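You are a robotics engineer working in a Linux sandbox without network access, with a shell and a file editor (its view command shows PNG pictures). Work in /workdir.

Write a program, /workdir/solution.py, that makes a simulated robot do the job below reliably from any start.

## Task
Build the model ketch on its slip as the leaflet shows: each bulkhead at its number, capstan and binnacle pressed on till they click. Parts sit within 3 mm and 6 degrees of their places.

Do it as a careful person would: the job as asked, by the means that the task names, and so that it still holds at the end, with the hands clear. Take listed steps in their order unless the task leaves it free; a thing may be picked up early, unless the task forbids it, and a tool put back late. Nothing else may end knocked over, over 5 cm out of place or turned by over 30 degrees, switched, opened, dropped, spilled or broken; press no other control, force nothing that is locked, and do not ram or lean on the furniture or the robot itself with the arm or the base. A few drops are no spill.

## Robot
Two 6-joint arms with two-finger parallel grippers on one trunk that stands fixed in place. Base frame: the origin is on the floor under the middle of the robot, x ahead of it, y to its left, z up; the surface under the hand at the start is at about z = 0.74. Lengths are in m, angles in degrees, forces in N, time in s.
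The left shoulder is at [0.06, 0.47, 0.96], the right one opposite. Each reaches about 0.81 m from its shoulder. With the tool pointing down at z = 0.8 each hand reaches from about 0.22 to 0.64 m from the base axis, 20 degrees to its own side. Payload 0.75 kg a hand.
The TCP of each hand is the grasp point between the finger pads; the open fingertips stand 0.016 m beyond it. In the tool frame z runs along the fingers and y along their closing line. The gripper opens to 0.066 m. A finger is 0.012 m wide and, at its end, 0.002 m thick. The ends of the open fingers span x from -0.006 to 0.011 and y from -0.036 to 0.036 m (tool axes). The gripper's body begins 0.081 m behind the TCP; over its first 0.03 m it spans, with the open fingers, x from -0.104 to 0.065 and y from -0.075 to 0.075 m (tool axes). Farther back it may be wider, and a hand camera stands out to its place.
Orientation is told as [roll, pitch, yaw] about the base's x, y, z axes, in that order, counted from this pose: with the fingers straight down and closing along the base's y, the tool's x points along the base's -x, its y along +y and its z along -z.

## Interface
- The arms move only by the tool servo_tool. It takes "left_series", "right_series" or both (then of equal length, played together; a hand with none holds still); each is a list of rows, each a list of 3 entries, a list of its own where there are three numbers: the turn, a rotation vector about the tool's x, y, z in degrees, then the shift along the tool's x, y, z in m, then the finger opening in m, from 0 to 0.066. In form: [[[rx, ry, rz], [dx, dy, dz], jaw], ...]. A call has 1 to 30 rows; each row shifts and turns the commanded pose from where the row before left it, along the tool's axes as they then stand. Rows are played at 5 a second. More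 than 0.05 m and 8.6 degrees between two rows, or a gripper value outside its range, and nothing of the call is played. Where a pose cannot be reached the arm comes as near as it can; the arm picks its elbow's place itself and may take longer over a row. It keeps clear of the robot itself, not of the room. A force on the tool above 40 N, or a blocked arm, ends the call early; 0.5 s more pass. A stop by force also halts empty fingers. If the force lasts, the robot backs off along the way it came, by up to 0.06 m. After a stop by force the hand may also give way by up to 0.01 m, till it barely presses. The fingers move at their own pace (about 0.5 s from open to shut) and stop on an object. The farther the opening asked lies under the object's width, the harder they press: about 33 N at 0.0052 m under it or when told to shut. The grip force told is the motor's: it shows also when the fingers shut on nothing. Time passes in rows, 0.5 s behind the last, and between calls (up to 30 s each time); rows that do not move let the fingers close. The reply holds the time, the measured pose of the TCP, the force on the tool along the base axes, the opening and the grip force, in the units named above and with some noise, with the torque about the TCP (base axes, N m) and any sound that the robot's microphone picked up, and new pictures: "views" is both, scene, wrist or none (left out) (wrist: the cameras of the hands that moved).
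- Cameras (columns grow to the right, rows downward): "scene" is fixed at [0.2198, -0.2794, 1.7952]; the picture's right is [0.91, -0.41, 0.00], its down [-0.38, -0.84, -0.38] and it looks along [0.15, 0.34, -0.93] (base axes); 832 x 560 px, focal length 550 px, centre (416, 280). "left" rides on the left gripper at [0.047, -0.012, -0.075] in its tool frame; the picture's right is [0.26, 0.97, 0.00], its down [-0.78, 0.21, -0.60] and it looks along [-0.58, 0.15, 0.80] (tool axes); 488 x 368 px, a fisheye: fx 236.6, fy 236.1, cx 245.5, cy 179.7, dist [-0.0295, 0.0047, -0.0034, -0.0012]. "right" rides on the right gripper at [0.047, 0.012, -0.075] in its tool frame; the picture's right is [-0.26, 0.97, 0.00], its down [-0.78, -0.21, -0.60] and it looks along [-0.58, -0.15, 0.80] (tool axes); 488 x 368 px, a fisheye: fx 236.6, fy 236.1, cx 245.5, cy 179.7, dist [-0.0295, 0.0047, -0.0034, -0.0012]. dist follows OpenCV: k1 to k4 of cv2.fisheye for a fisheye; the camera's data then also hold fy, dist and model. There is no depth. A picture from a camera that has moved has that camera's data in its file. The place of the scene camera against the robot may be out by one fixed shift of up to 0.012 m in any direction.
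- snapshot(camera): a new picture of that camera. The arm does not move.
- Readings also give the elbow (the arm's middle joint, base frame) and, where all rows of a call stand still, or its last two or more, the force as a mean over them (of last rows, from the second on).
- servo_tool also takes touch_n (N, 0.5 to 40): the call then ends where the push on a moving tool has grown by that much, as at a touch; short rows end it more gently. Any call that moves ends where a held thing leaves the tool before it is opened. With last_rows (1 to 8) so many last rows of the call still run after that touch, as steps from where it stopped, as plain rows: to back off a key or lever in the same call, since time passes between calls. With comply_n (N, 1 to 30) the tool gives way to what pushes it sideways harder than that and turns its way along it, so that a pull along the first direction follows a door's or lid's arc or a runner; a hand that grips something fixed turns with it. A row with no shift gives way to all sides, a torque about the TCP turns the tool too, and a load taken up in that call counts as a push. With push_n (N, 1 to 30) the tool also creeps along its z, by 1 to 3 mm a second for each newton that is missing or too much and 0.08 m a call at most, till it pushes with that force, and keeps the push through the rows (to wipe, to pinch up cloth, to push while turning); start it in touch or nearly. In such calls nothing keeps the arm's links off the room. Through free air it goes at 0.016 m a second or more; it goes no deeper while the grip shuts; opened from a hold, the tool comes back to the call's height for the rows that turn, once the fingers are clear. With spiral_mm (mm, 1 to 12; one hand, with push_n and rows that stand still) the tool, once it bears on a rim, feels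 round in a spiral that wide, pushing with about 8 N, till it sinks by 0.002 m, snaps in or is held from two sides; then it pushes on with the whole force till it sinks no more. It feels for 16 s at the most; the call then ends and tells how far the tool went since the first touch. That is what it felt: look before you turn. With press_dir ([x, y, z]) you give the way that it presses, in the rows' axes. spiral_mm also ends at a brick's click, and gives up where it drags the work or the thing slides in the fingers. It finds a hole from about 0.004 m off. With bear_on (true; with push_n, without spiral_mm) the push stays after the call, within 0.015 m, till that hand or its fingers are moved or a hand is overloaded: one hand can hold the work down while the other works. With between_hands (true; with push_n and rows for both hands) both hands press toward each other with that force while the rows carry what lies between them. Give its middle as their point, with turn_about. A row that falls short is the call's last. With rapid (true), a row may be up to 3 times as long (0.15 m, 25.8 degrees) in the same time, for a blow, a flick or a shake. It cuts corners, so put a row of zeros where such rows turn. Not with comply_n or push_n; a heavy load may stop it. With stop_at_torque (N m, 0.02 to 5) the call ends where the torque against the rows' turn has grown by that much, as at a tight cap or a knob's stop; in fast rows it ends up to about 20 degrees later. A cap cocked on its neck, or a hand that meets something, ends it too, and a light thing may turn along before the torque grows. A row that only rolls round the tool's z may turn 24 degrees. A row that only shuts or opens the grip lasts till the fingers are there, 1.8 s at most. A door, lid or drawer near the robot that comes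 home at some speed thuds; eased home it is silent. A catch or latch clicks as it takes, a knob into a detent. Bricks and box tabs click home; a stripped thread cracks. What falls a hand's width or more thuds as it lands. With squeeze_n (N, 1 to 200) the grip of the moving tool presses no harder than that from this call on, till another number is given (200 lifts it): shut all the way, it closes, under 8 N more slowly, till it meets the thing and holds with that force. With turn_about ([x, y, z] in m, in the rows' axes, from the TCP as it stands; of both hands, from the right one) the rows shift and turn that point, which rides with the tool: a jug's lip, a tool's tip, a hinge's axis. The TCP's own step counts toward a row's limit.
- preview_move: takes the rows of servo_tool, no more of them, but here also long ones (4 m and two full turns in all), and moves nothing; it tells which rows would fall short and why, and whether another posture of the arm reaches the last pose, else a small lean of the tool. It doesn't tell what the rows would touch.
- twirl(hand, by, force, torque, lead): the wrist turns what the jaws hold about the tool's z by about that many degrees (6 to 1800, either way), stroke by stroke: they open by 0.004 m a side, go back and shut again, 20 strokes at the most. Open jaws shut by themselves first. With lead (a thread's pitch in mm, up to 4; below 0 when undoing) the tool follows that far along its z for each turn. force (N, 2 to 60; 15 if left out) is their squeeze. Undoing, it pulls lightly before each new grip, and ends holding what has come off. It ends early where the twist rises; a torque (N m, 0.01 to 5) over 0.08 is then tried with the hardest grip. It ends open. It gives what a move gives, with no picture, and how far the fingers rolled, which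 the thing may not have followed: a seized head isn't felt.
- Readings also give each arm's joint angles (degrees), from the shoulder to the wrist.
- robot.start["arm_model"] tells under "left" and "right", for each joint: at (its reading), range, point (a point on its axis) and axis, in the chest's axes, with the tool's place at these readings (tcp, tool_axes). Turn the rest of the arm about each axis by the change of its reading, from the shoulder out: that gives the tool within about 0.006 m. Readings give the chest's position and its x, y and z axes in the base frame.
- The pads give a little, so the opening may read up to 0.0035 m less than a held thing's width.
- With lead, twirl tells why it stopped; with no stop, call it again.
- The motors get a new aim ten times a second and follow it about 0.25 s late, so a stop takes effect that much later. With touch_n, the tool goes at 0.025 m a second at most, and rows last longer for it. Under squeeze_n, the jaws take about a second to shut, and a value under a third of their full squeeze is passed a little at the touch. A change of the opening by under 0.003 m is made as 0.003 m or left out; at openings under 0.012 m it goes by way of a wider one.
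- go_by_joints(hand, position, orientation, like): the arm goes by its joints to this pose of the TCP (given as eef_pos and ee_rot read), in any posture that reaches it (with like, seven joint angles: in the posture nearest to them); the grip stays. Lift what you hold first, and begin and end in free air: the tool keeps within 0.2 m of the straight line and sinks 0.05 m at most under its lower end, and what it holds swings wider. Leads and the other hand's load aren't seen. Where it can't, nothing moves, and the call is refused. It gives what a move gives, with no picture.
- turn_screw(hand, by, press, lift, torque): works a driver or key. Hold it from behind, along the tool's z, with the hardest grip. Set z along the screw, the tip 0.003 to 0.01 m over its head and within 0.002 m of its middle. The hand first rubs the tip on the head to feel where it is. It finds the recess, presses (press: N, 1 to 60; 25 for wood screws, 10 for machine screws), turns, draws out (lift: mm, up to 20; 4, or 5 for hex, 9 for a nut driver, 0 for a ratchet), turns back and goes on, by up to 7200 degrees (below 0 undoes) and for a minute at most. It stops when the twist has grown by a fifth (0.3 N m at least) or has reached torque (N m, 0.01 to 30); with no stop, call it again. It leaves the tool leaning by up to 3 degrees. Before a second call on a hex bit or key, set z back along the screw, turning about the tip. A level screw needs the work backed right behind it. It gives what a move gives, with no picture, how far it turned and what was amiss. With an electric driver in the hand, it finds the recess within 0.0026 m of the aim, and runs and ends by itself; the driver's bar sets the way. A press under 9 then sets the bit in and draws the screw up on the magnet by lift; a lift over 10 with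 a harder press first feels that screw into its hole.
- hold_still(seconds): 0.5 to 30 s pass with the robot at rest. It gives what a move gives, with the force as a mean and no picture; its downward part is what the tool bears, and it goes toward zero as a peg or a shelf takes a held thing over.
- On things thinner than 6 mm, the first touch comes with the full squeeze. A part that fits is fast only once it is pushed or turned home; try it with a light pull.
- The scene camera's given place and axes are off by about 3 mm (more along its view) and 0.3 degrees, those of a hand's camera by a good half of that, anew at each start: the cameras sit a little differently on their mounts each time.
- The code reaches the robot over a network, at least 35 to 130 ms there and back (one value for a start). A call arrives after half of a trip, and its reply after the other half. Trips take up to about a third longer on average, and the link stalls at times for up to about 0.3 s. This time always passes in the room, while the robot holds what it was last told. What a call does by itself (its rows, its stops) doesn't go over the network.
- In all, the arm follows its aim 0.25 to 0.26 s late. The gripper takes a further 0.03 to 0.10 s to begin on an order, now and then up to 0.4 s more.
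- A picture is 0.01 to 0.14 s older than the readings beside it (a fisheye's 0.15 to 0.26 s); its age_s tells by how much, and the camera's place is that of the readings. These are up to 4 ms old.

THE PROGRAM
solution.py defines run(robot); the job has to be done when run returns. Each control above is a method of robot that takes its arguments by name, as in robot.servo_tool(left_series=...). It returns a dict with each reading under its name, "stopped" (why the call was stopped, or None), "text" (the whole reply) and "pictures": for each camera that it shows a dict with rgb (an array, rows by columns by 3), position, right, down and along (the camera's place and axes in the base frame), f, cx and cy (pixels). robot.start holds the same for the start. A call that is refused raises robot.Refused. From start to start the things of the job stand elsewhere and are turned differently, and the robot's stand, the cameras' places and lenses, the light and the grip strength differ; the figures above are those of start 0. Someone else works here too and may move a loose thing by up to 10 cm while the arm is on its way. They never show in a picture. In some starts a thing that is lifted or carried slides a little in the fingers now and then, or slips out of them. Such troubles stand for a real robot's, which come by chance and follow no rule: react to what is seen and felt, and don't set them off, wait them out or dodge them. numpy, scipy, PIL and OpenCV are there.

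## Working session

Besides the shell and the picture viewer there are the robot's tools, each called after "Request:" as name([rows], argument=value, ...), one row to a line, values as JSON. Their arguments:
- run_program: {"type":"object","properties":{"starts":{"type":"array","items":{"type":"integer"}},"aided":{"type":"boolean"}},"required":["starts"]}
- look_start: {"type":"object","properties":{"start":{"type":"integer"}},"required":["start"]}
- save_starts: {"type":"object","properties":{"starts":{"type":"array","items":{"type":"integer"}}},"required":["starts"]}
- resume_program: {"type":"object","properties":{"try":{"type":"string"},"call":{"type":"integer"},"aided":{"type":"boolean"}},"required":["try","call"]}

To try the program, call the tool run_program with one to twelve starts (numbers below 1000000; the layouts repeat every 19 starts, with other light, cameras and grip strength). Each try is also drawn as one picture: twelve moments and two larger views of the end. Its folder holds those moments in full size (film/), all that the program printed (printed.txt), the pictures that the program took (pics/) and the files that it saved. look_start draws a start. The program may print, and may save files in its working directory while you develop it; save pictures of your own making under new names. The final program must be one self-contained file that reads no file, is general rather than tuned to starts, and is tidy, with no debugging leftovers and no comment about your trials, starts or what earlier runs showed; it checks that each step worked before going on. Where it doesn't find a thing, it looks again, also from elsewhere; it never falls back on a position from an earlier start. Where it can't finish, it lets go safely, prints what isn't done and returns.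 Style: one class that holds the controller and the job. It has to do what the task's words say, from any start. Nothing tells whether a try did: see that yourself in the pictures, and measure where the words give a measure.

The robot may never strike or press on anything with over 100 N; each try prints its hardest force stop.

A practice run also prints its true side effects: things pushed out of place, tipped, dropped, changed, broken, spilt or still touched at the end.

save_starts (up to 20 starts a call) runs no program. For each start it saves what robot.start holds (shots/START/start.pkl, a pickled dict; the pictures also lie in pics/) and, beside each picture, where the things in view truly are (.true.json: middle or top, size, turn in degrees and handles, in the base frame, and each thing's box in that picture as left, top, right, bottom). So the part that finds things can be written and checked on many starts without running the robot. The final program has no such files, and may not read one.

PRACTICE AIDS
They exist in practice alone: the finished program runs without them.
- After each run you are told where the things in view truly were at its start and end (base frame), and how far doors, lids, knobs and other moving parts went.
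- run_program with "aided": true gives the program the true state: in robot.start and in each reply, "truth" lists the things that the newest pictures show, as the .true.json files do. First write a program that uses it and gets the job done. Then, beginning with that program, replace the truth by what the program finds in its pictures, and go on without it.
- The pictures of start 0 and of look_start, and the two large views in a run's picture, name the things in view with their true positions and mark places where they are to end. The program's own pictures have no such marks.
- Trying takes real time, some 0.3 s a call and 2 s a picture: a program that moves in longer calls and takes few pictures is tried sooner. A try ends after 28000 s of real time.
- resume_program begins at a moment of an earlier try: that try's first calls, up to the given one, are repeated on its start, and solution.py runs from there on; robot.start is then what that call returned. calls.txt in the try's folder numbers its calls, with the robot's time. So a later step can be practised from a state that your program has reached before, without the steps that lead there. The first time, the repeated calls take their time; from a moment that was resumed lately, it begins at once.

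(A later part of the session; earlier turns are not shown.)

View /workdir/runs/031_start0/film.png

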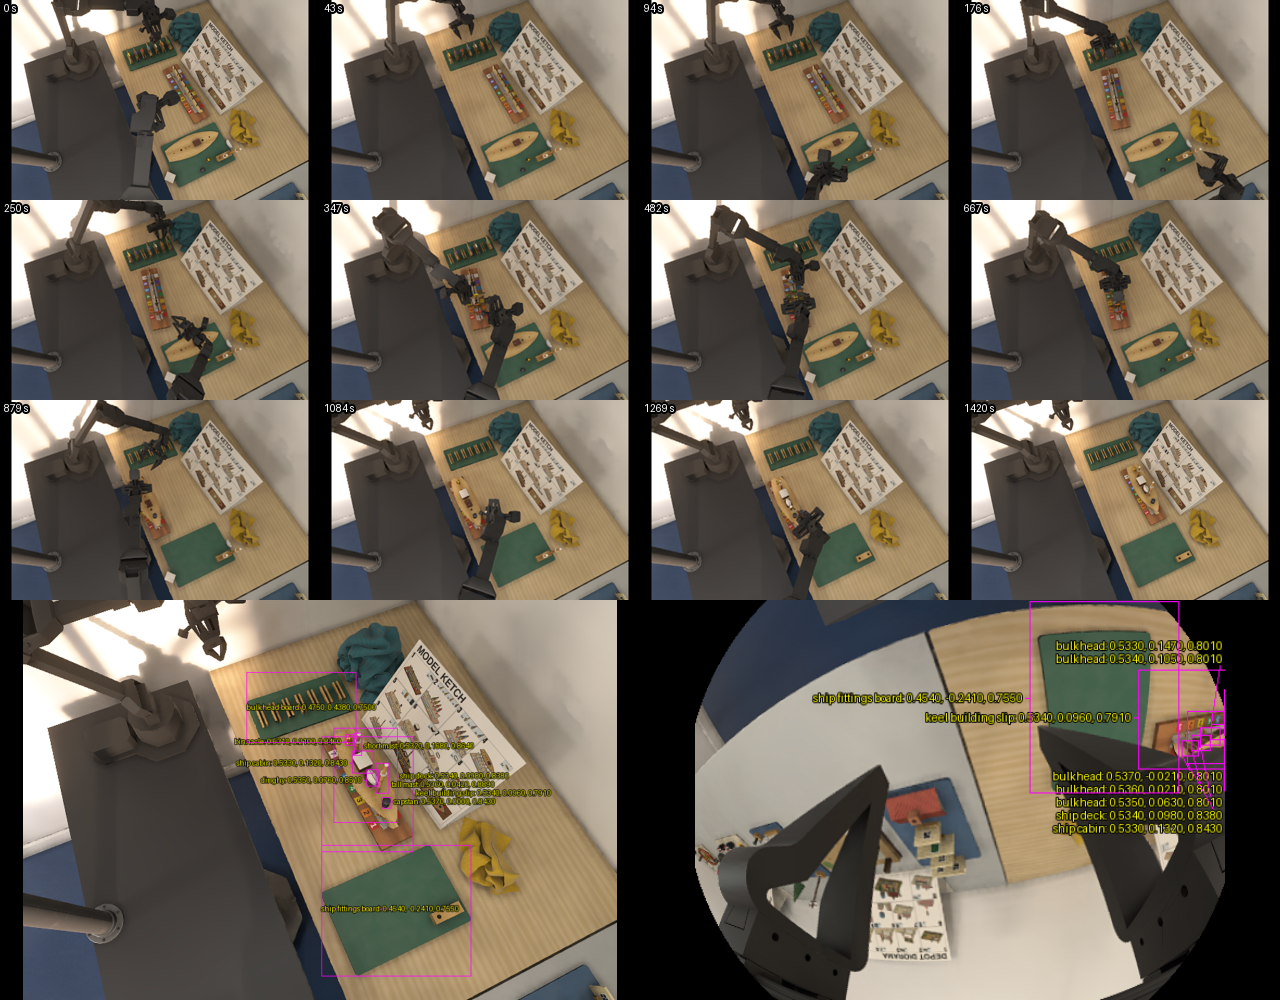

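```bash
cd /workdir && python3 dev/lg.py 031 | cut -c1-1900; cat dev/harness.py
```

```text
== 0 S42 [42]drag slip B1+60 B2+51 B3+50 B4+52 B5+57 B6+57 B7+48 [424]review 7 [] [424]drag slip DECK+60 CAPST+45 [563]push_again BINNA+61 CABIN+50 [642]TROUBLE ('the fingers missed the dinghy') [648]examine dinghy (0.645 -0.267 0.766 y154 t0) [654]found dinghy (0.655 -0.269 0.742 y145 t4) [3.2 8.4 1.5] 4s DINGH+60 [726]FF [0.8 1.5 35.7] q3 57 SHORT+65 TALL +45 [808]review 5 [] [808]home slip [-231.2 6.7 -1.3] [-0.6 3.1 0.2] [823]home slip [-117.1 34.9 -37.4] [-2.7 4.3 -0.1] [838]home slip [-31. 2.9 -5.8] [-1.5 7.2 -0.2] [852]UNDONE [] [852]calls 852 pictures 146 sim 1420 real 1723 cpu 175
== 1 S43 [43]drag slip B1+63 B2+51 B3+48 B4+58 B5+49 [353]FF [4.7 -1.3 19.7] q3 90 B6+88 B7+58 [460]review 2 [] [460]drag slip DECK+71 CAPST+39 [578]set_aside right [578]put_down [591]examine binnacle (0.388 0.005 0.774 y5 t0) [595]found binnacle (0.377 0.021 0.748 y33 t89) [6.1 0.5 -0.1] 4s [641]push_again BINNA+96 CABIN+46 [720]REPLY servo_tool stopped in row 4 (right hand): the held thing left the tool; the commanded pose is  [720]TROUBLE ('the right arm stopped short: stopped in row 4 (right hand): the held thing left the tool;  [727]examine dinghy (0.446 -0.353 0.766 y60 t0) [733]found dinghy (0.447 -0.352 0.750 y56 t2) [2. 0.7 2.1] 4s DINGH+62 SHORT+56 TALL +46 [885]review 11 ['binnacle'] [930]push_again BINNA+80 [956]review 2 [] [956]home slip [-200.3 11.7 -7.9] [5.3 -0.3 -0.1] [970]home slip [-129.4 15.1 -30.1] [6.3 -1.8 -0.1] [983]home slip [-24.3 24.9 2.6] [6.4 -2. -0. ] [997]UNDONE [] [997]calls 997 pictures 169 sim 1601 real 1906 cpu 181
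== 3 S45 [45]drag slip B1+61 B2+49 B3+52 B4+49 B5+50 B6+51 B7+45 [407]review 5 [] [407]drag slip DECK+61 [509]push_again CAPST+110 [583]hand_over BINNA+50 CABIN+41 [675]REPLY servo_tool stopped in row 4 (right hand): the held thing left the tool; the commanded pose is  [675]TROUBLE ('the right arm stopped short: stopped in row 4 (right hand): the held thing left the tool;  [681]examine dinghy (0.390 -0.339 0.750 y-85 t0) [686]found dinghy (0.389 -0.339 0.749 y-89 t2) [-2.4 2.7 0.6] 4s [696]REPLY servo_tool stopped in row 4 (right hand): the held thing left the tool; the commanded pose is  [696]TROUBLE ('the right arm stopped short: stopped in row 4 (right hand): the held thing left the tool;  [701]examine dinghy (0.391 -0.342 0.750 y-86 t0) [706]found dinghy (0.392 -0.342 0.750 y-88 t2) [-1.4 3.8 1.6] 4s DINGH+80 SHORT+61 TALL +45(1.8mm 0.1d) [857]review 7 [] [857]home slip [-204.8 12.8 1.5] [-3.9 -1.6 -0. ] [871]home slip [-76.5 39.7 -39.1] [-3.6 0.3 -0. ] [887]UNDONE [] [887]calls 887 pictures 150 sim 1428 real 1670 cpu 159
== 4 S40 [40]drag slip B1+73 B2+62 B3+48 B4+52 B5+50 B6+50 B7+48 [428]review 5 [] [428]drag slip DECK+76 [546]push_again CAPST+72 [583]hand_over BINNA+55 CABIN+45 DINGH+40 SHORT+54 TALL +44 [818]review 9 [] [818]home slip [-231.8 24.8 3.3] [-2.9 -1.6 -0.7] [832]home slip [-128.1 8.4 -32.9] [-4.1 0.1 -0.1] [846]home slip [-23.7 25.2 -0.2] [-3.8 -0.2 -0.1] [860]UNDONE [] [860]calls 860 pictures 144 sim 1352 real 1642 cpu 162
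== 5 S56 [56]drag slip [119]FF [2.1 -0.1 23.8] q3 62 B1+101 [174]hand_over B2+67 B3+58 [282]drag rack B4+60 B5+53 B6+49 B7+51 [497]review 2 [] [497]drag slip [521]put_down [541]found deck (0.451 -0.203 0.748 y180 t0) [-2. -2. -0.5] 3s DECK+92 [629]push_again CAPST+61 [658]hand_over BINNA+54 CABIN+52 DINGH+41 SHORT+46 TALL +49 [894]review 4 [] [894]home rack [-57.4 3.2 14.4] [-1. -3.5 0.8] [894]drag rack [909]home slip [-214.2 8.9 -0.9] [-1.3 -3.7 -0.6] [922]home slip [-132.2 28.7 -28.1] [-1.3 -3.8 -0.1] [936]home slip [-73.4 5.9 -7.4] [-0.4 -2.6 -0.2] [948]home slip [-62.8 5.2 -11.1] [-1.9 -4.3 -0.1] [960]home slip [-31.1 -1.4 -0.4] [-1.2 -3.9 -0.1] [975]UNDONE [] [975]calls 975 pictures 164 sim 1654 real 1870 cpu 174
== 6 S45 [45]drag slip B1+64 B2+51 B3+49 B4+56 B5+47 B6+60 B7+49 [426]review 5 [] [426]drag slip DECK+60 CAPST+42 [536]hand_over BINNA+58 CABIN+51 [642]TROUBLE ('the fingers missed the dinghy') [648]examine dinghy (0.383 -0.393 0.750 y-64 t0) [653]found dinghy (0.383 -0.394 0.749 y-67 t3) [3.9 0.9 1. ] 4s [664]REPLY servo_tool stopped in row 3 (right hand): the held thing left the tool; the commanded pose is  [664]TROUBLE ('the right arm stopped short: stopped in row 3 (right hand): the held thing left the tool;  [669]examine dinghy (0.384 -0.388 0.750 y-70 t0) [675]found dinghy (0.384 -0.390 0.748 y-70 t3) [3.6 1.1 0.5] 4s [685]REPLY servo_tool stopped in row 4 (right hand): the held thing left the tool; the commanded pose is  [685]TROUBLE ('the right arm stopped short: stopped in row 4 (right hand): the held thing left the tool;  [690]examine dinghy (0.383 -0.389 0.750 y-64 t0) [695]found dinghy (0.384 -0.390 0.748 y-68 t3) [4. 0.8 0.4] 4s [703]TROUBLE ('the fingers missed the dinghy') [708]examine dinghy (0.370 -0.394 0.750 y-62 t0) [713]found dinghy (0.369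 -0.393 0.748 y-63 t21) [4. 0.2 0.3] 3s DINGH+123 SHORT+41 TALL +43 [848]review 9 [] [848]home slip [-173.8 10.1 -5.9] [-0.2 -1.2 -0.2] [861]home slip [-86.4 33.8 -32.5] [1.2 -0.4 0. ] [877]UNDONE [] [877]calls 877 pictures 153 sim 1477 real 1751 cpu 198
== 7 S44 [85]FF [-0.1 -0.8 24.6] q3 63 B1+78 B2+61 B3+51 B4+61 B5+59 B6+49 B7+46 [451]review 2 [] [451]drag slip DECK+62 CAPST+50 [572]hand_over BINNA+54 CABIN+41 DINGH+36 SHORT+44 TALL +49 [792]review 7 [] [792]home slip [-115.1 6.2 0.5] [-0.9 -4. 0.1] [806]home slip [-39.8 -6.1 -24.7] [0.2 -3.2 0.1] [821]UNDONE [] [821]calls 821 pictures 139 sim 1254 real 1478 cpu 147
== 8 S41 [41]drag slip B1+59 B2+53 B3+50 B4+50 B5+58 B6+48 B7+48 [413]review 6 [] [413]drag slip [469]FF [1.2 2. 15.8] q3 66 DECK+134 [582]push_again CAPST+64 [615]hand_over [653]FF [0.8 -5.5 9.3] q3 104 [673]FF [1. -1. 11.4] q3 104 [676]TROUBLE ('the binnacle did not go in') [712]TROUBLE ('the binnacle is not where it was') [720]examine binnacle (0.314 0.222 0.758 y-92 t90) [724]found binnacle (0.305 0.241 0.836 y2 t50) [-11.5 3.4 -0.2] 5s BINNA+167 CABIN+43 [825]TROUBLE ('the fingers missed the dinghy') [830]examine dinghy (0.372 -0.289 0.750 y-84 t0) [835]found dinghy (0.373 -0.290 0.749 y-85 t3) [-6.3 3.9 1.4] 4s DINGH+58 SHORT+44 TALL +48(1.7mm 0.2d) [973]review 8 [] [973]home slip [-139.6 4.6 -15.6] [-10.6 1.1 -0.1] [987]home slip [-60.1 -17. 11.8] [-11.1 4.5 -0.1] [1002]UNDONE [] [1002]calls 1002 pictures 176 sim 1625 real 1874 cpu 200


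import pickle, time, traceback
np.set_printoptions(precision=1, suppress=True, linewidth=200)
WID={50:1,80:2,98:3,106:4,102:5,90:6,70:7}
def tkey(t):
    n=t['name']
    if n=='bulkhead': return 'bulkhead %d'%WID[round(t['size'][1]*1000)]
    return {'keel building slip':'slip','ship deck':'deck','ship cabin':'cabin','bulkhead board':'rack','ship fittings board':'board','ketch leaflet':'leaflet'}.get(n,n)
class Spy:
    def __init__(s,robot): s.r=robot; s.start=robot.start; s.Refused=robot.Refused; s.n=0; s.T={}; s.eat(robot.start); s.dev=None
    def eat(s,rep):
        for t in rep.get('truth',None) or []: s.T[tkey(t)]=t
    def __getattr__(s,name):
        f=getattr(s.r,name)
        def call(**kw):
            rep=f(**kw); s.n+=1; s.eat(rep)
            extra=[l for l in rep['text'].split('\n') if l and not l.startswith(('left_','right_','chest','time_s')) and 'joints allow' not in l] if name!='snapshot' else []
            if extra or rep.get('stopped'): s.dev.note('REPLY',name,rep.get('stopped'),extra)
            return rep
        return call
class Dev(KetchBuilder):
    def __init__(s,robot):
        s.f=open('log.txt','w'); s.g=open('steps.txt','w'); s.shots=[]; s.t0=time.time(); spy=Spy(robot); spy.dev=s
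        if RESUME:
            s.robot=spy; spy.n,st=pickle.load(open(RESUME,'rb')); vars(s).update(st)
            for n,k in make_kit().items():
                vars(s.things[n]).update(k)
                for f in('pressed','snags','picks'): vars(s.things[n]).setdefault(f,0)
        else: super().__init__(spy)
    def note(s,*a,file=None):
        print('[%d]'%s.robot.n,*['%.2f'%x if isinstance(x,float) else x for x in a],file=file or s.f,flush=True)
        if not file: s.note(*a,file=s.g)
    def snap(s,camera):
        v=super().snap(camera); v.n=s.robot.n; v.fits={}
        v.truth=dict(s.robot.T); s.shots.append(dict(n=v.n,cam=camera.name,view=v))
        if len(s.shots)>4: x=s.shots[-5]; x['view']=Record(**{k:w for k,w in vars(x['view']).items() if k not in('smooth','screens','camera','maps','tones','free')})
        return v
    def measure(s,view,thing,*a,**k):
        before=s.place(thing)
        fit=super().measure(view,thing,*a,**k); d=difference(fit.pose,before)
        s.note('   see',view.camera.name,thing.name,'%.2f/%d'%(fit.share,fit.count),'ok' if fit.good else 'BAD','%.1fmm %.1fdeg'%(np.linalg.norm(d[:3])/MM,np.linalg.norm(d[3:])/DEG),file=s.g)
        if hasattr(view,'fits'):
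            view.fits[thing.name]=(fit.pose,fit.share,fit.count); view.poses={t.name:s.place(t) for t in s.known()}
            view.hands={n:(a.width,s.place(a),a.held and a.held.name) for n,a in s.arms.items()}; view.pose=s.place(view.camera)
        return fit
    def step_down(s,arm,node,goal,step,*a,**k):
        super().step_down(arm,node,goal,step,*a,**k); d=difference(s.place(node),goal)
        s.note('      step',d[:3]/MM,d[3:]/DEG,'lag %.1f'%(s.lag(arm)/MM),'F',s.reply[arm.name+'_wrist_force'],'w %.1f'%(arm.width/MM),file=s.g)
    def taus(s,arm):
        fr=arm_frames(arm.shoulder,arm.q); F=np.array(s.reply[arm.name+'_wrist_force']); M=np.array(s.reply[arm.name+'_wrist_torque'])
        return np.cross(fr.axes,fr.tool[:3,3]-fr.points)@F+fr.axes@M
    def play(s,arm,aims,*a,**k):
        try: super().play(arm,aims,*a,**k)
        finally:
            if VERBOSE: s.note('        play',len(aims),'q',' '.join('%.2f'%x for x in arm.q/DEG),'lead',' '.join('%.2f'%x for x in (solve_joints(arm.shoulder,arm.aim)-arm.q)/DEG),'tau',' '.join('%.2f'%x for x in s.taus(arm)),file=s.g)
    def press(s,arm,tool,force):
        super().press(arm,tool,force); d=difference(s.place(arm),tool)
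        s.note('      press',d[:3]/MM,d[3:]/DEG,'lag %.1f'%(s.lag(arm)/MM),'F',s.reply[arm.name+'_wrist_force'],'w %.1f'%(arm.width/MM),file=s.g)
    def travel(s,arm,goal,*a):
        s.note('travel',arm.name,brief(goal),file=s.g)
        try: super().travel(arm,goal,*a)
        except RuntimeError as e:
            if 'no free' in str(e): s.stuck=(arm.name,goal); s.checkpoint('stuck%d'%s.robot.n)
            raise
    def true_err(s,thing):
        t=s.robot.T.get(thing.name)
        return '' if t is None else ((s.middle(thing)-t['centre'])/MM).round(1)
    def find(s,thing,*a):
        t=time.process_time(); super().find(thing,*a); s.note('found',thing.name,brief(s.place(thing)),s.true_err(thing),'%.0fs'%(time.process_time()-t))
    def feel_in(s,arm,part,goal):
        n=s.robot.n; r=super().feel_in(arm,part,goal); d=difference(s.place(part),goal); s.note('feel',r,s.robot.n-n,d[:3]/MM,'q3 %.0f'%(arm.q[2]/DEG)); return r
    def mount(s,part):
        if s.seated(part): return True
        s.checkpoint(part.name); ok=super().mount(part)
        m=s.misfit(part); s.note('MOUNTED' if ok else 'FAILED',part.name,m[:3]/MM,m[3:]/DEG,'sim %.0f cpu %.0f'%(s.reply['time_s'],time.process_time())); return ok
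    def persist(s,thing,done,step,*a):
        def f(t):
            try: step(t)
            except Exception as e: s.note('TROUBLE',repr(e)); raise
        return super().persist(thing,done,f,*a)
    def survey(s):
        super().survey(); s.note('SURVEY sim %.0f'%s.reply['time_s'],[a.errors[0]/DEG for a in s.arms.values()]); s.checkpoint('survey')
    def review(s,parts):
        n=s.robot.n; super().review(parts); s.note('review',s.robot.n-n,[p.name for p in parts if not s.seated(p)]); s.checkpoint('review%d'%s.robot.n)
    def bring_home(s,base):
        s.note('home',base.name,(difference(s.place(base),base.home)*(1e3,1e3,1,1,1,1/DEG))[[0,1,5]],s.true_err(base)); super().bring_home(base)
    def checkpoint(s,tag):
        st={k:v for k,v in vars(s).items() if k not in('robot','f','g','shots','t0')}; st['reply']={k:v for k,v in s.reply.items() if k!='pictures'}
        pickle.dump((s.robot.n,st),open('cp_%s.pkl'%tag.replace(' ',''),'wb')); s.note('== checkpoint',tag)
    def save(s):
        out=[]
        for x in s.shots:
            v=x['view']; out.append({k:getattr(v,k) for k in vars(v) if k not in('smooth','screens','camera','maps','tones','free')}|dict(cam=x['cam']))
        pickle.dump(out,open('shots.pkl','wb')); pickle.dump(s.robot.T,open('truth.pkl','wb')); s.note('calls',s.robot.n,'pictures',len(out),'sim %.0f'%s.reply['time_s'],'real %.0f'%(time.time()-s.t0),'cpu %.0f'%time.process_time())
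    def from_truth(s):
        for a in s.arms.values(): s.rest(a)
        v=s.snap(s.scene); T=s.robot.T
        flat=((2*MM,2*MM,.3*MM),(.1*DEG,.1*DEG,1*DEG))
        fp=lambda t,z,dy=0: flat_pose(*t['centre'][:2],z,(t['yaw']+dy)*DEG)
        s.put(s.slip,None,fp(T['slip'],TABLE),*flat); s.put(s.rack,None,fp(T['bulkhead 5'],TABLE),*flat)
        s.put(s.board,None,fp(T['deck'],TABLE)@pose((.002,-.048,0)),*flat)
        for k,n in enumerate([3,6,1,5,7,2,4]): s.put(s.things['bulkhead %d'%n],s.rack,pose((RACK_PLACES[k]*MM,0,MAT*MM)),(.3*MM,1*MM,.2*MM),(.3*DEG,.5*DEG,.3*DEG))
        s.put(s.things['deck'],None,fp(T['deck'],.748)@pose((.003,0,0)),*flat)
        for n in('short mast','tall mast','cabin','dinghy','capstan','binnacle'):
            t=T[n]; P=fp(t,t['foot_top_z'][0])
            if n=='binnacle' and t['tilt']>60: P=pose(t['centre'],turn(X*90*DEG))@pose((0,0,-.016))
            s.put(s.things[n],None,P,(1.5*MM,1.5*MM,.5*MM),(.5*DEG,.5*DEG,2*DEG))
        s.put(s.bench,None,flat_pose(*(s.place(s.board)[:2,3]+(.187,.333)),TABLE,0),(.02,.02,.3*MM),(.05*DEG,.05*DEG,1*DEG))
        for b in(s.slip,s.rack,s.board,s.bench): s.measure(v,b,.3)
def brief(x):
    if isinstance(x,Record): return getattr(x,'name','rec')
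    if isinstance(x,np.ndarray): return '(%.3f %.3f %.3f y%.0f t%.0f)'%(*x[:3,3],yaw_of(x)/DEG,np.arccos(min(abs(x[2,2]),1))/DEG) if x.shape==(4,4) else 'arr'
    if isinstance(x,(tuple,list)): return '['+' '.join(map(brief,x[:4]))+']' if not(x and isinstance(x[0],list)) else 'list'
    return '%.2f'%x if isinstance(x,float) else 'fn' if callable(x) else str(x)
def traced(name,short):
    def f(s,*a,**k):
        t=time.process_time(); n=s.robot.n
        if not name.startswith('plan'): s.note(name,*map(brief,a),file=None if short else s.g)
        r=getattr(KetchBuilder,name)(s,*a,**k)
        if name.startswith('plan'): s.note(name,*map(brief,a),'->',brief(r),'%.1fs'%(time.process_time()-t),file=None if short else s.g)
        return r
    if hasattr(KetchBuilder,name): setattr(Dev,name,f)
for n in('plan_carry','plan_pick','plan_stand','plan_relay','plan_tow','drag','put_down','examine','verify','hand_over','plan_detour','push_again','set_aside'): traced(n,True)
for n in('take','fit','look','overview','close_in','see_held','push_home','let_go','check_seat','withdraw','plan_fit','recover'): traced(n,False)
RESUME=None
VERBOSE=False
def run(robot):
    d=Dev(robot)
    try: main(d)
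    except Exception: d.note(traceback.format_exc())
    d.save(); print('\n'*3000)
```

```bash
cd /workdir && for s in 0 1 3 4 5 6 7 8; do echo "== $s"; grep -E "REPLY|MOUNTED (caps|binn)" runs/031_start$s/log.txt | cut -c1-170 | grep -v "held thing"; done
```

```text
== 0
[516] REPLY servo_tool None ['heard: snap']
[522] MOUNTED capstan [ 0.1 -0.1  0.2] [ 0.3  0.  -0. ] sim 821 cpu 102
[577] REPLY servo_tool None ['heard: snap']
[583] MOUNTED binnacle [-0.   0.1  0.1] [ 0.1  0.  -0. ] sim 923 cpu 114
== 1
[562] REPLY servo_tool None ['heard: snap']
[568] MOUNTED capstan [0.1 0.1 0.5] [-0.1  0.1  0. ] sim 868 cpu 86
[664] MOUNTED binnacle [-0.  -0.2  0.7] [0.1 0.2 0. ] sim 1060 cpu 123
[954] MOUNTED binnacle [-0.3  0.3 -0.3] [-0.3 -0.3 -0. ] sim 1514 cpu 177
== 3
[567] REPLY servo_tool None ['heard: snap']
[573] MOUNTED capstan [-0.1 -0.1  0.1] [-0.  -0.1  0. ] sim 867 cpu 87
[617] REPLY servo_tool None ['heard: snap']
[623] MOUNTED binnacle [-0.2 -0.1  0.8] [ 0.  -0.2  0. ] sim 960 cpu 106
== 4
[565] REPLY servo_tool None ['heard: snap']
[571] MOUNTED capstan [ 0.3 -0.   0.4] [0.2 0.1 0. ] sim 838 cpu 89
[620] REPLY servo_tool None ['heard: snap']
[626] MOUNTED binnacle [ 0.1 -0.1 -0. ] [-0.1  0.1 -0. ] sim 937 cpu 111
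== 5
[642] REPLY servo_tool None ['heard: snap']
[648] MOUNTED capstan [-0.1 -0.3  0.1] [ 0.3 -0.1 -0. ] sim 1103 cpu 105
[696] REPLY servo_tool None ['heard: snap']
[702] MOUNTED binnacle [ 0.1 -0.   0.1] [-0.   0.1  0. ] sim 1192 cpu 118
== 6
[517] REPLY servo_tool None ['heard: snap']
[523] MOUNTED capstan [ 0.3 -0.1  0.7] [-0.1  0.4 -0. ] sim 804 cpu 89
[575] REPLY servo_tool None ['heard: snap']
[581] MOUNTED binnacle [-0.3 -0.1  0.9] [ 0.  -0.2 -0. ] sim 942 cpu 135
== 7
[555] REPLY servo_tool None ['heard: snap']
[561] MOUNTED capstan [0.4 0.1 0.8] [-0.   0.2 -0. ] sim 822 cpu 84
[609] REPLY servo_tool None ['heard: snap']
[615] MOUNTED binnacle [-0.1  0.1  0.3] [-0.2 -0.   0. ] sim 915 cpu 102
== 8
[599] REPLY servo_tool None ['heard: snap']
[605] MOUNTED capstan [0.4 0.  0.8] [-0.2  0.2  0. ] sim 929 cpu 115
[766] REPLY servo_tool None ['heard: snap']
[772] MOUNTED binnacle [ 0.1 -0.1  0.2] [ 0.   0.2 -0. ] sim 1185 cpu 148
```

```bash
cd /workdir && cat src/kit.py
```

```text
# ---------------------------------------------------------------- the kit
# Sizes in mm. Each thing's frame has its origin in the middle of its foot, z up and x toward the bow.

TABLE = 0.74
MAT = 8
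STATIONS = 116 - 42.0 * np.arange(7)
HALF_BEAMS = (25, 40, 49, 53, 51, 45, 35)
RACK_PLACES = 44.0 * np.arange(-3, 4)
KEEL_TOP, DECK_TOP, HATCH_TOP = 85.7, 4.0, 16.2
BOW_PIN, STERN_PIN = 95.0, -115.0
FORE_STEP, AFT_STEP = 53.0, -73.0
SIDE_VIEW = (X, Z, -Y)
NUMBER_COLOURS = ('red', 'orange', 'yellow', 'green', 'blue', 'purple', 'white')


def pin(x, radius, foot, top):
    return lathe([(radius, foot), (radius, top - 2.7), (0.56 * radius, top)], x, 0, 12, True)


def rounded(half_x, half_y, radius):
    angle = np.radians([0, 30, 60, 90])
    corner = np.c_[half_x - radius + radius * np.cos(angle), half_y - radius + radius * np.sin(angle)]
    return np.r_[corner, corner[::-1] * (-1, 1), -corner, corner[::-1] * (1, -1)]


def slip_shape():
    top, low = KEEL_TOP, 59.8
    body = [(-157, low), (-157, 54.5), (-147, 16), (137, 16), (155.5, 50.5), (157.4, low)]
    stem = [(166.2, 101.8), (153.2, 101.8), (149.1, top)]
    slots = [(x + side * half, z) for x in STATIONS
             for side, half, z in ((1, 4.3, top), (1, 3.07, top - 2.5), (1, 3.07, low),
                                   (-1, 3.07, low), (-1, 3.07, top - 2.5), (-1, 4.3, top))]
    ends = np.r_[152.5, STATIONS, -160.4]
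    teeth = [rectangle(a + 3.4, b - 3.4, low, top) for a, b in zip(ends[1:], ends)]
    pieces = [box(-189.6, 189.6, -50.15, 50.15, 0, 16),
              prism(body[1:5] + stem + slots + [(-157, top)], -2.91, 2.91, SIDE_VIEW,
                    [body, stem + [body[-1], (149.1, low)]] + teeth)]
    for side in (-1, 1):
        pieces += [mark(rectangle(x - 12.14, x + 12.14, side * 23.77, side * 48.05), 16) for x in STATIONS]
        pieces += [box(-151, 139.7, side * 2.91, side * 4.0, 16, 29.1), box(-151, 139.7, side * 2.91, side * 18.1, 16, 17.4)]
        pieces += [box(x - 8.86, x + 8.86, side * 2.91, side * 8.8, 52, top) for x in (FORE_STEP, AFT_STEP)]
    return join(*pieces, pin(BOW_PIN, 2.5, top, 101), pin(STERN_PIN, 2.5, top, 101))


def rack_shape():
    ribs = [box(x + side * 3.45, x + side * 9.6, -35.1, 35.1, MAT, 20.4) for x in RACK_PLACES for side in (-1, 1)]
    return join(prism(rounded(159.8, 79.7, 6), 0, MAT), *ribs)


def board_shape():
    return join(prism(rounded(164.8, 109.7, 6), 0, MAT), box(72, 148, -81, -55, MAT, 30))


def bench_room():
    """The bench's slab, the wall at its left end, and the room that the leaflet, the cloths and the next bench take up."""
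    leaflet = prism([(-45, 0), (110, 280), (400, 280), (400, 0)], -240, 220, SIDE_VIEW)
    cloths = prism([(20, 0), (75, 55), (400, 55), (400, 0)], -600, 600, SIDE_VIEW)
    return join(box(-900, 900, -1200, 700, -50, 0), box(-900, 900, 592, 700, 0, 900), leaflet, cloths, box(-150, 400, -1200, -630, 0, 140))


def bulkhead_shape(beam):
    side = [(3.1, 24), (3.1, 3), (4.5, 0), (12, 0), (0.56 * beam, 11.6), (0.924 * beam, 34.7), (beam, 50)]
    wing = side[1:] + [(3.1, 50)]
    parts = [wing, [(-y, z) for y, z in wing], rectangle(-4, 4, 24, 50)]
    plate = prism(side + [(-y, z) for y, z in side[::-1]], -3.1, 3.1, (Y, Z, X), parts)
    tabs = [mark(rectangle(-12, 12, 27.7, 50), 3.1, (Y, Z, face)) for face in (X, -X)]
    return join(plate, *tabs, mark(rectangle(-3.1, 3.1, -12, 12), 50))


def deck_shape():
    side = [(149.4, 3), (137, 13.3), *zip(STATIONS, HALF_BEAMS), (-155, 29)]
    holes = [mark(circle(x, 0, r), DECK_TOP) for x, r in ((STERN_PIN, 2.8), (BOW_PIN, 3.4), (AFT_STEP, 5.3), (FORE_STEP, 5.3))]
    pins = [pin(x, 2.8, DECK_TOP, 13.2) for x in (-49, -27)] + [pin(x, 2.3, HATCH_TOP, 23.5) for x in (7, 29)]
    return join(prism(side + [(x, -y) for x, y in side[::-1]], 0, DECK_TOP),
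                box(-0.8, 37.2, -15, 15, DECK_TOP, HATCH_TOP), *holes, *pins)


def cabin_shape():
    roof = [(20.6, 22.5), (-20.6, 22.5)] + [(20.6 * y, 26.4 - 2.5 * y * y) for y in np.linspace(-1, 1, 7)]
    portholes = [mark(circle(x, 12.7, 2.9, 10), 19, (X, Z, face)) for x in (-12, 0, 12) for face in (Y, -Y)]
    return join(box(-21, 21, -19, 19, 0, 22.5), prism(roof, -22.7, 22.7, (Y, Z, X)), *portholes)


def dinghy_shape():
    angle = np.arange(24) * np.pi / 12
    along, across = np.cos(angle), np.sign(np.sin(angle)) * np.abs(np.sin(angle)) ** 1.34
    rings = [np.c_[a * along, b * across, np.full(24, z)]
             for a, b, z in ((23.4, 12.1, 0), (24, 12.55, 3), (23.6, 12.4, 7), (22.9, 10.4, 11), (21, 4.4, 15.6))]
    return join(loft(rings, True), box(-20.8, 20.8, -0.9, 0.9, 15.6, 16))


def capstan_shape():
    profile = [(11, 0), (11, 3.7), (7.6, 7), (7.2, 18), (10.9, 18.01), (10.9, 24), (5.5, 25.5), (0.5, 26)]
    return join(lathe(profile), mark(circle(0, 0, 3.4), 0, (Y, X, -Z)))


def binnacle_shape():
    profile = [(9, 0), (9, 3), (6.7, 3.01), (6.7, 20.2), (8.9, 20.21), (8.9, 24), (7.6, 28), (5.1, 30.8), (0.5, 32.1)]
    return join(lathe(profile), mark(circle(0, 0, 2.5), 0, (Y, X, -Z)))


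def mast_shape(height, collar):
    return join(lathe([(5, 0), (5, 60), (4.5, collar), (3.4, height)], count=16),
                lathe([(8.2, collar - 1.4), (8.2, collar + 1.4)], count=16), lathe([(4.4, height), (4.4, height + 2.4)], count=16))


def coat(colour, shape, count=24, key=False, outlined=False, cover=()):
    """Points of one colour, spread over those faces of a shape that no block covers. A key is a spot to search for;
    an outlined coat is not surrounded by its colour."""
    faces = [(b.corners[hull.simplices], hull.equations[:, :3]) for b in shape.blocks for hull in [ConvexHull(b.corners)]]
    corners, normals = (np.concatenate(v) for v in zip(*faces))
    area = np.linalg.norm(np.cross(corners[:, 1] - corners[:, 0], corners[:, 2] - corners[:, 0]), axis=1)
    for b in [*shape.blocks, *cover]:
        area[((corners.mean(1) + 0.1 * MM * normals) @ b.normals.T + b.offsets < 0).all(1)] = 0
    face = np.searchsorted(np.cumsum(area), (np.arange(count) + 0.5) / count * area.sum())
    points = np.einsum('nk,nkd->nd', np.random.default_rng(0).dirichlet((1, 1, 1), count), corners[face])
    corners = corners.reshape(-1, 3)
    corners = corners[ConvexHull(corners).vertices]
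    return Record(colour=colour, points=points, normals=normals[face], corners=corners[::len(corners) // 50 + 1], key=key,
                  outlined=outlined, area=area.sum() / 2, centre=(corners.min(0) + corners.max(0)) / 2, size=np.median(np.ptp(corners, axis=0)))


def make_coats():
    """The colours by which each thing is found."""
    def mat(x, y, *more):
        rim = [box(-x, x, side * (y - 9), side * y, 7, 8) for side in (-1, 1)] + [box(side * (x - 7), side * x, -y, y, 7, 8) for side in (-1, 1)]
        return [coat('mat', join(*rim), 120, True, True), *more]

    def mast(height, collar):
        return [coat('spar', lathe([(4.5, 0), (3.4, height)], count=8), 60, outlined=True),
                coat('white', lathe([(8.2, collar - 1.4), (8.2, collar + 1.4)], count=8), 16, True)]

    squares = [coat(colour, box(x - 11, x + 11, side * 25, side * 47, 15.9, 16), 12, colour in ('red', 'blue'))
               for x, colour in zip(STATIONS, NUMBER_COLOURS) for side in (-1, 1)]
    coats = {'bench': [coat('bench', box(-395, -380, -596, 596, -1, 0), 120)],
             'slip': squares + [coat('brown', join(box(-188, -160, -50, 50, 15.9, 16), box(160, 188, -50, 50, 15.9, 16)), 80)],
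             'rack': mat(159.8, 79.7, coat('wood', join(*[box(x - 9, x + 9, -34, 34, 20, 20.4) for x in RACK_PLACES]), 40)),
             'board': mat(164.8, 109.7, coat('wood', box(72, 148, -81, -55, 29.9, 30)), coat('mat', box(-150, 60, -75, -25, 7.9, 8), 60)),
             'deck': [coat('mahogany', box(-0.8, 37.2, -15, 15, DECK_TOP, HATCH_TOP), 40, True, True),
                      coat('wood', Record(blocks=deck_shape().blocks[:1]), 120, outlined=True)],
             'capstan': [coat('iron', capstan_shape(), 80, True, True)],
             'binnacle': [coat('brass', binnacle_shape(), 80, True, True)],
             'cabin': [coat('white', box(-22.7, 22.7, -20.4, 20.4, 25.9, 26), 80, True, True),
                       coat('mahogany', box(-21, 21, -18.8, 18.8, 0, 22.6), 40, True, True, cabin_shape().blocks[1:])],
             'dinghy': [coat('white', Record(blocks=dinghy_shape().blocks[:1]), 80, True, True)],
             'short mast': mast(136, 106.2), 'tall mast': mast(186, 142.9)}
    for k, (colour, beam) in enumerate(zip(NUMBER_COLOURS, HALF_BEAMS)):
        legs = [box(-3.1, 3.1, side * 5, side * 0.5 * beam, 14, 26) for side in (-1, 1)]
        wings = [box(-3.1, 3.1, side * 14, side * 0.9 * beam, 36, 48) for side in (-1, 1)]
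        coats[f'bulkhead {k + 1}'] = [coat(colour, box(-3.1, 3.1, -12, 12, 27.7, 50), 48, True, True), coat('wood', join(*legs, *wings), 30)]
    return coats


def pinches(point, closing, width, tilts, depths, cost=0.0, ahead=-Z):
    """Grasps as (pose, width, cost). They close along a line through a point; the fingers point ahead but for a tilt
    about that line, and their tips reach by one of the depths beyond the point."""
    grasps = []
    for tilt in tilts:
        along = turn(closing * tilt * DEG) @ ahead
        for across in (closing, -closing):
            axes = np.column_stack([np.cross(across, along), across, along])
            unseen = 0.3 * (axes[:2, 0] @ point[:2] > 0)
            grasps += [(pose((point + along * (depth - FINGERTIP / MM)) * MM, axes), width * MM,
                        cost + unseen + 0.6 * (min(abs(tilt), 90) / 60) ** 2 + 0.06 * (depths[0] - depth))
                       for depth in depths]
    return grasps


def slip_ends():
    """The grasps of the keel's ends, which stay free under the deck."""
    grasps = pinches((161, 0, 94), Y, 6, (0, 20, 40, 60), (6,)) + pinches((-152, 0, 46), Y, 6, (-42, -50, -60), (5,))
    return np.array([tool for tool, _, _ in grasps])


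def stances(shape, downs):
    """The poses in which a shape lies on a level top with one of these directions down."""
    corners = np.concatenate([b.corners for b in shape.blocks])
    tips = [Rotation.align_vectors([-Z], [down])[0].as_matrix() for down in downs]
    middle = (corners.min(0) + corners.max(0)) / 2
    return np.array([pose(np.r_[-(tip @ middle)[:2], -(corners @ tip[2]).min()], tip) for tip in tips])


def make_kit():
    """The bases and the parts, the parts in the leaflet's order."""
    tilts, steep = (0, 12, 25, 35, 45), (0, 15, 28, 40, 52, 65, 78, 90, 110, 135)
    both = tilts + tuple(-tilt for tilt in tilts[1:])

    def kind(shape, grasps=(), turns=1, host=None, x=0, z=0, entry=(0, 0), downs=(-Z,), clicks=False, twin=None, store=None, least=0.5):
        """A thing looks the same in so many turns about its z, and much the same when turned over by twin. A part has its
        seat on a host; entry tells how high over the seat it is still clear of it, and how high it is already caught.
        Its store is a base with places that hold such parts. At least that share of its edges shows in a picture."""
        turns = np.array([flat_pose(0, 0, 0, 2 * np.pi * k / turns) for k in range(turns)])
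        poses, widths, costs = map(np.array, zip(*grasps or [(np.eye(4), 0, 0)]))
        return dict(shape=shape, solid=solid(shape.blocks), turns=turns, stances=stances(shape, downs), host=host,
                    grasps=Record(poses=turns[:, None] @ poses, widths=widths, costs=costs),
                    seat=pose((x * MM, 0, z * MM)), entry=entry[0] * MM, caught=entry[1] * MM, clicks=clicks,
                    twin=twin, store=store, least=least)

    def bulkhead(x, beam):
        grasps = [grasp for y in (18, 25) if y < beam - 6
                  for grasp in pinches((0, y, 41), X, 6, (10, 0, -15, -25, -35, -45), (8, 5), 0.02 * (y - 18))]
        grasps += pinches((0, 18, 41), X, 6, (-70, -110, -150), (6,), 0.5) + pinches((0, 8, 25), Z, 50, (0, 25, -25), (1.5, -0.5), 1, -X)
        return kind(bulkhead_shape(beam), grasps, 2, 'slip', x, KEEL_TOP - 50, (50, 19), (X, -X, -Z),
                    store=('rack', [(place, 0, MAT) for place in RACK_PLACES]))

    def fitting(shape, head, width, x):
        height = shape.a[:, 2].max() / MM
        grasps = pinches((0, 0, head), Y, width, steep, (11, 8, 5)) + pinches((0, 0, 2), Y, width, (0, 35, 70, 95, 120), (6, 3.5), 1, Z)
        grasps += pinches((0, 0, height / 2), Z, height, (0, 25, -25), (6, 3.5), 1, -X)
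        return kind(shape, grasps, 16, 'slip', x, KEEL_TOP + DECK_TOP, (12, 6), (-Z, X, -X, Z), True, pose(Z * height * MM, turn(X * np.pi)),
                    least=0.35)

    def mast(height, collar, x):
        grasps = pinches((0, 0, collar + 15), Y, 8.4, steep, (12, 4), collar / 80)
        grasps += [grasp for z in (70, collar - 24) for grasp in pinches((0, 0, z), Y, 9.6, steep[3:], (12, 3.5), (z - 70) / 50)]
        return kind(mast_shape(height, collar), grasps, 16, 'deck', x, 56 - KEEL_TOP, (34, 24), (X, -X, -Z),
                    store=('board', [(85, -68, MAT), (135, -68, MAT)]), least=0.4)

    handles = ((11, 6), (-31, 6), (FORE_STEP, 17.7), (AFT_STEP, 17.7))
    kit = {'bench': dict(kind(bench_room()), shape=mark(rectangle(-395.8, 395.8, -596.6, 596.6), 0)),
           'slip': kind(slip_shape(), [g for x, w in handles for g in pinches((x, 0, 78), Y, w, both, (12, 7), abs(x) / 60)]),
           'rack': kind(rack_shape(), [g for x in RACK_PLACES for g in pinches((x, 0, 17), X, 19, both, (7, 4), abs(x) / 100)]),
           'board': kind(board_shape(), twin=flat_pose(0, 0, 0, np.pi))}
    kit |= {f'bulkhead {k + 1}': bulkhead(x, beam) for k, (x, beam) in enumerate(zip(STATIONS, HALF_BEAMS))}
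    hatch = pinches((18, 0, 12), Y, 30, both, (6, 3)) + pinches((18, 0, 12), X, 38, both, (6, 3))
    house = [grasp for closing, roof, walls in ((X, 45.4, 42), (Y, 40.8, 38)) for grasp in
             pinches((0, 0, 24), closing, roof, tilts + (60, 80), (12, 7)) + pinches((0, 0, 8), closing, walls, (0, 30, 60, 90), (6,), 1, Z)]
    boat = pinches((0, 0, 6), Y, 25.5, tilts + (60,), (4, 2, 0)) + pinches((0, 0, 6), X, 47.5, tilts + (60,), (4, 1, -3), 0.6)
    boat += pinches((0, 0, 9), Y, 24, tilts, (0,), 2)
    boat += pinches((0, 0, 3), Y, 25.5, (0, 30, 60), (5,), 1, Z) + pinches((0, 0, 3), X, 47.5, (0, 30, 60), (5,), 1, Z)
    kit['deck'] = kind(deck_shape(), hatch, 1, 'slip', 0, KEEL_TOP, (16, 10), twin=flat_pose(36 * MM, 0, 0, np.pi))
    kit['capstan'] = fitting(capstan_shape(), 20, 22, BOW_PIN)
    kit['binnacle'] = fitting(binnacle_shape(), 23, 18, STERN_PIN)
    kit['cabin'] = kind(cabin_shape(), house, 2, 'deck', -38, DECK_TOP, (10, 4.5), (-Z, X, Y, Z), twin=flat_pose(0, 0, 0, np.pi / 2))
    kit['dinghy'] = kind(dinghy_shape(), boat, 2, 'deck', 18, HATCH_TOP + 1.6, (6.5, 2.5), (-Z, Z))
    kit['short mast'] = mast(136, 106.2, AFT_STEP)
    kit['tall mast'] = mast(186, 142.9, FORE_STEP)
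    coats = make_coats()
    return {name: dict(fields, coats=coats.get(name, ())) for name, fields in kit.items()}
```

```bash
cd /workdir && awk -F'[][]' '$2>=610 && $2<=666' runs/031_start1/steps.txt | cut -c1-170
```

```text
[612]    see left slip 0.54/200 ok 1.7mm 0.1deg
[612]    see left deck 0.86/154 ok 0.5mm 0.1deg
[612]    see right slip 0.72/19 ok 0.3mm 0.0deg
[612]    see right deck 0.68/83 ok 0.6mm 0.1deg
[612] see_held right binnacle [rec rec]
[612]    see left binnacle 0.71/62 ok 2.1mm 1.4deg
[612]    see right binnacle 0.57/99 ok 0.9mm 0.9deg
[612] plan_fit right binnacle -> (0.000 0.000 0.000 y23 t0) 0.0s
[612] close_in right binnacle (0.347 0.165 0.830 y-82 t0) 0.02
[614]       step [-0.2 -1.7 27.3] [-0.6  0.2 -0.1] lag -2.4 F [-3.9, -7.0, 3.4] w 16.3
[615]       step [-1.4 -0.9 22.9] [-0.7  0.2 -0. ] lag -3.2 F [-6.5, -11.3, 2.5] w 16.3
[616]       step [-0.4 -1.2 16.6] [-1.   0.4 -0. ] lag -5.9 F [-9.8, -15.6, 3.1] w 16.3
[617]       step [ 0.3  0.1 16.5] [-0.8  0.3 -0.1] lag -4.9 F [-10.8, -16.3, 2.6] w 16.3
[618]       step [ 0.4  0.4 15.1] [-0.8  0.3 -0.1] lag -5.2 F [-6.4, -10.3, 2.3] w 16.3
[620]    see left slip 0.58/201 ok 0.1mm 0.0deg
[620]    see left deck 0.84/100 ok 0.2mm 0.0deg
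[620]    see right slip 0.79/20 ok 0.3mm 0.1deg
[620]    see right deck 0.69/107 ok 0.7mm 0.2deg
[620] see_held right binnacle [rec rec]
[620]    see left binnacle 0.66/61 ok 0.2mm 0.0deg
[620]    see right binnacle 0.58/102 ok 0.2mm 0.2deg
[621]       step [ 0.8  1.3 16.4] [-0.2  0.1 -0.1] lag -2.0 F [4.2, 4.8, 3.4] w 16.3
[622]       step [ 0.9  1.4 15.2] [-0.1 -0.1 -0.2] lag -0.2 F [2.0, 4.0, 3.9] w 16.3
[623]       step [ 1.   1.4 12.8] [-0.1 -0.1 -0.2] lag -0.4 F [3.6, 4.1, 3.7] w 16.3
[624]       step [ 0.9  1.4 12.3] [-0.1 -0.1 -0.2] lag -0.7 F [2.3, 3.5, 4.1] w 16.3
[625]       step [ 0.8  1.5 12.2] [-0.1 -0.1 -0.2] lag -0.6 F [2.3, 2.6, 4.1] w 16.3
[626]       step [ 0.9  1.5 11.8] [-0.1 -0.1 -0.3] lag -0.8 F [2.3, 3.2, 3.1] w 16.3
[627]       step [ 0.8  1.6 11.1] [-0.  -0.1 -0.2] lag 1.0 F [2.4, 2.0, 4.2] w 16.3
[628]       step [ 0.9  2.9 10.9] [ 0.6  0.3 -0.7] lag 3.2 F [9.4, 12.6, 6.5] w 16.3
[629]       step [ 0.8  3.  10.9] [ 0.9  0.2 -0.8] lag 5.7 F [11.8, 17.3, 6.4] w 16.3
[631] feel True 11 [-0.1 -1.7  1. ] q3 55
[631] push_home right binnacle 3
[632]       step [-0.1 -1.7  0.8] [-0.1 -0.  21.9] lag -0.0 F [-10.0, -15.3, 5.0] w 16.2
[633]       step [-0.  -1.2  0.8] [ 0.1 -0.  21.8] lag 3.9 F [-7.3, -12.8, 6.2] w 16.2
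[634]       step [ 0.1 -0.3  0.7] [ 0.4  0.  21.9] lag 7.7 F [-8.5, -16.4, 9.1] w 16.2
[635]       press [-0.1  0.1  0.1] [-0.2 -0.6  0.4] lag 18.3 F [-2.9, -5.9, 12.4] w 16.2
[636] let_go right slip
[637] withdraw right
[639] check_seat binnacle left right
[641]    see left slip 0.52/192 ok 0.6mm 0.1deg
[641]    see left deck 0.86/133 ok 0.2mm 0.0deg
[641]    see right slip 0.00/0 BAD 0.0mm 0.0deg
[641]    see right deck 0.81/105 ok 0.4mm 0.1deg
[641]    see left binnacle 0.72/92 ok 0.8mm 0.1deg
[641]    see right binnacle 0.76/118 ok 0.5mm 0.3deg
[641] push_again None binnacle
[641] plan_carry binnacle -> [[left 0 0] 0.14] 0.5s
[641] take left binnacle 0 0
[641] travel left (0.346 0.165 0.910 y99 t0)
[641] travel right arr
[644]    see left slip 0.77/51 ok 1.0mm 0.1deg
[644]    see left binnacle 0.70/82 ok 0.5mm 0.1deg
[646]       step [-0.3 -0.9  9.7] [-0.1 -0.2 -0.1] lag -0.7 F [1.5, -2.5, 4.7] w 31.6
[647]       step [ 0.4 -0.1  5.2] [ 0.  -0.2 -0. ] lag -1.2 F [1.5, -2.4, 5.0] w 31.6
[648]       step [-0.9  1.   1.7] [ 0.  -0.2 -0. ] lag -0.9 F [2.2, -2.2, 4.2] w 31.6
[649]       step [-0.5  1.  -0.8] [ 0.1 -0.1  0.1] lag -1.2 F [0.5, -0.1, 4.1] w 31.6
[650] push_home left binnacle 12
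[651]       step [ 0.2 -0.3  1. ] [-0.3  0.1 22.4] lag 2.0 F [-1.0, 1.1, 12.2] w 16.3
[652]       step [ 0.2 -0.4  1. ] [-0.3  0.1 22.3] lag 6.0 F [-2.0, 0.4, 17.1] w 16.3
[653]       press [-0.1 -0.6 -1.4] [-0.3 -0.2 -0. ] lag 7.4 F [1.1, -3.3, 16.3] w 16.3
[654]       press [-0.1 -0.6 -1.5] [-0.3 -0.2 -0. ] lag 10.1 F [0.1, -0.9, 18.8] w 16.3
[655]       press [-0.3  0.3 -4.5] [ 0.1  0.  -0. ] lag 10.0 F [-3.7, 2.8, 13.9] w 15.8
[656]       press [ 0.1  0.5 -5.7] [ 0.2  0.1 -0.1] lag 11.7 F [-3.3, 1.9, 18.2] w 15.6
[657]       press [-0.2  0.6 -6.4] [ 0.2  0.1 -0.1] lag 13.8 F [2.9, -4.0, 20.5] w 15.6
[658]       press [-0.4  1.3 -9.4] [ 0.5  0.3 -0.2] lag 13.6 F [0.2, -1.3, 18.8] w 15.8
[659] let_go left slip
[660] withdraw left
[662] check_seat binnacle right left
[664]    see right slip 0.35/26 BAD 0.5mm 0.0deg
[664]    see right deck 0.00/0 BAD 0.0mm 0.0deg
[664]    see left slip 0.81/68 ok 0.6mm 0.1deg
[664]    see left deck 0.85/96 ok 0.7mm 0.2deg
[664]    see right binnacle 0.00/0 BAD 0.0mm 0.0deg
[664]    see left binnacle 0.58/92 ok 0.8mm 0.2deg
[664] MOUNTED binnacle [-0.  -0.2  0.7] [0.1 0.2 0. ] sim 1060 cpu 123
[664] == checkpoint cabin
[664] plan_carry cabin -> [[right 1 48] 1.45] 0.0s
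[664] take right cabin 1 48
[664] travel right (0.308 -0.357 0.827 y156 t36)
```

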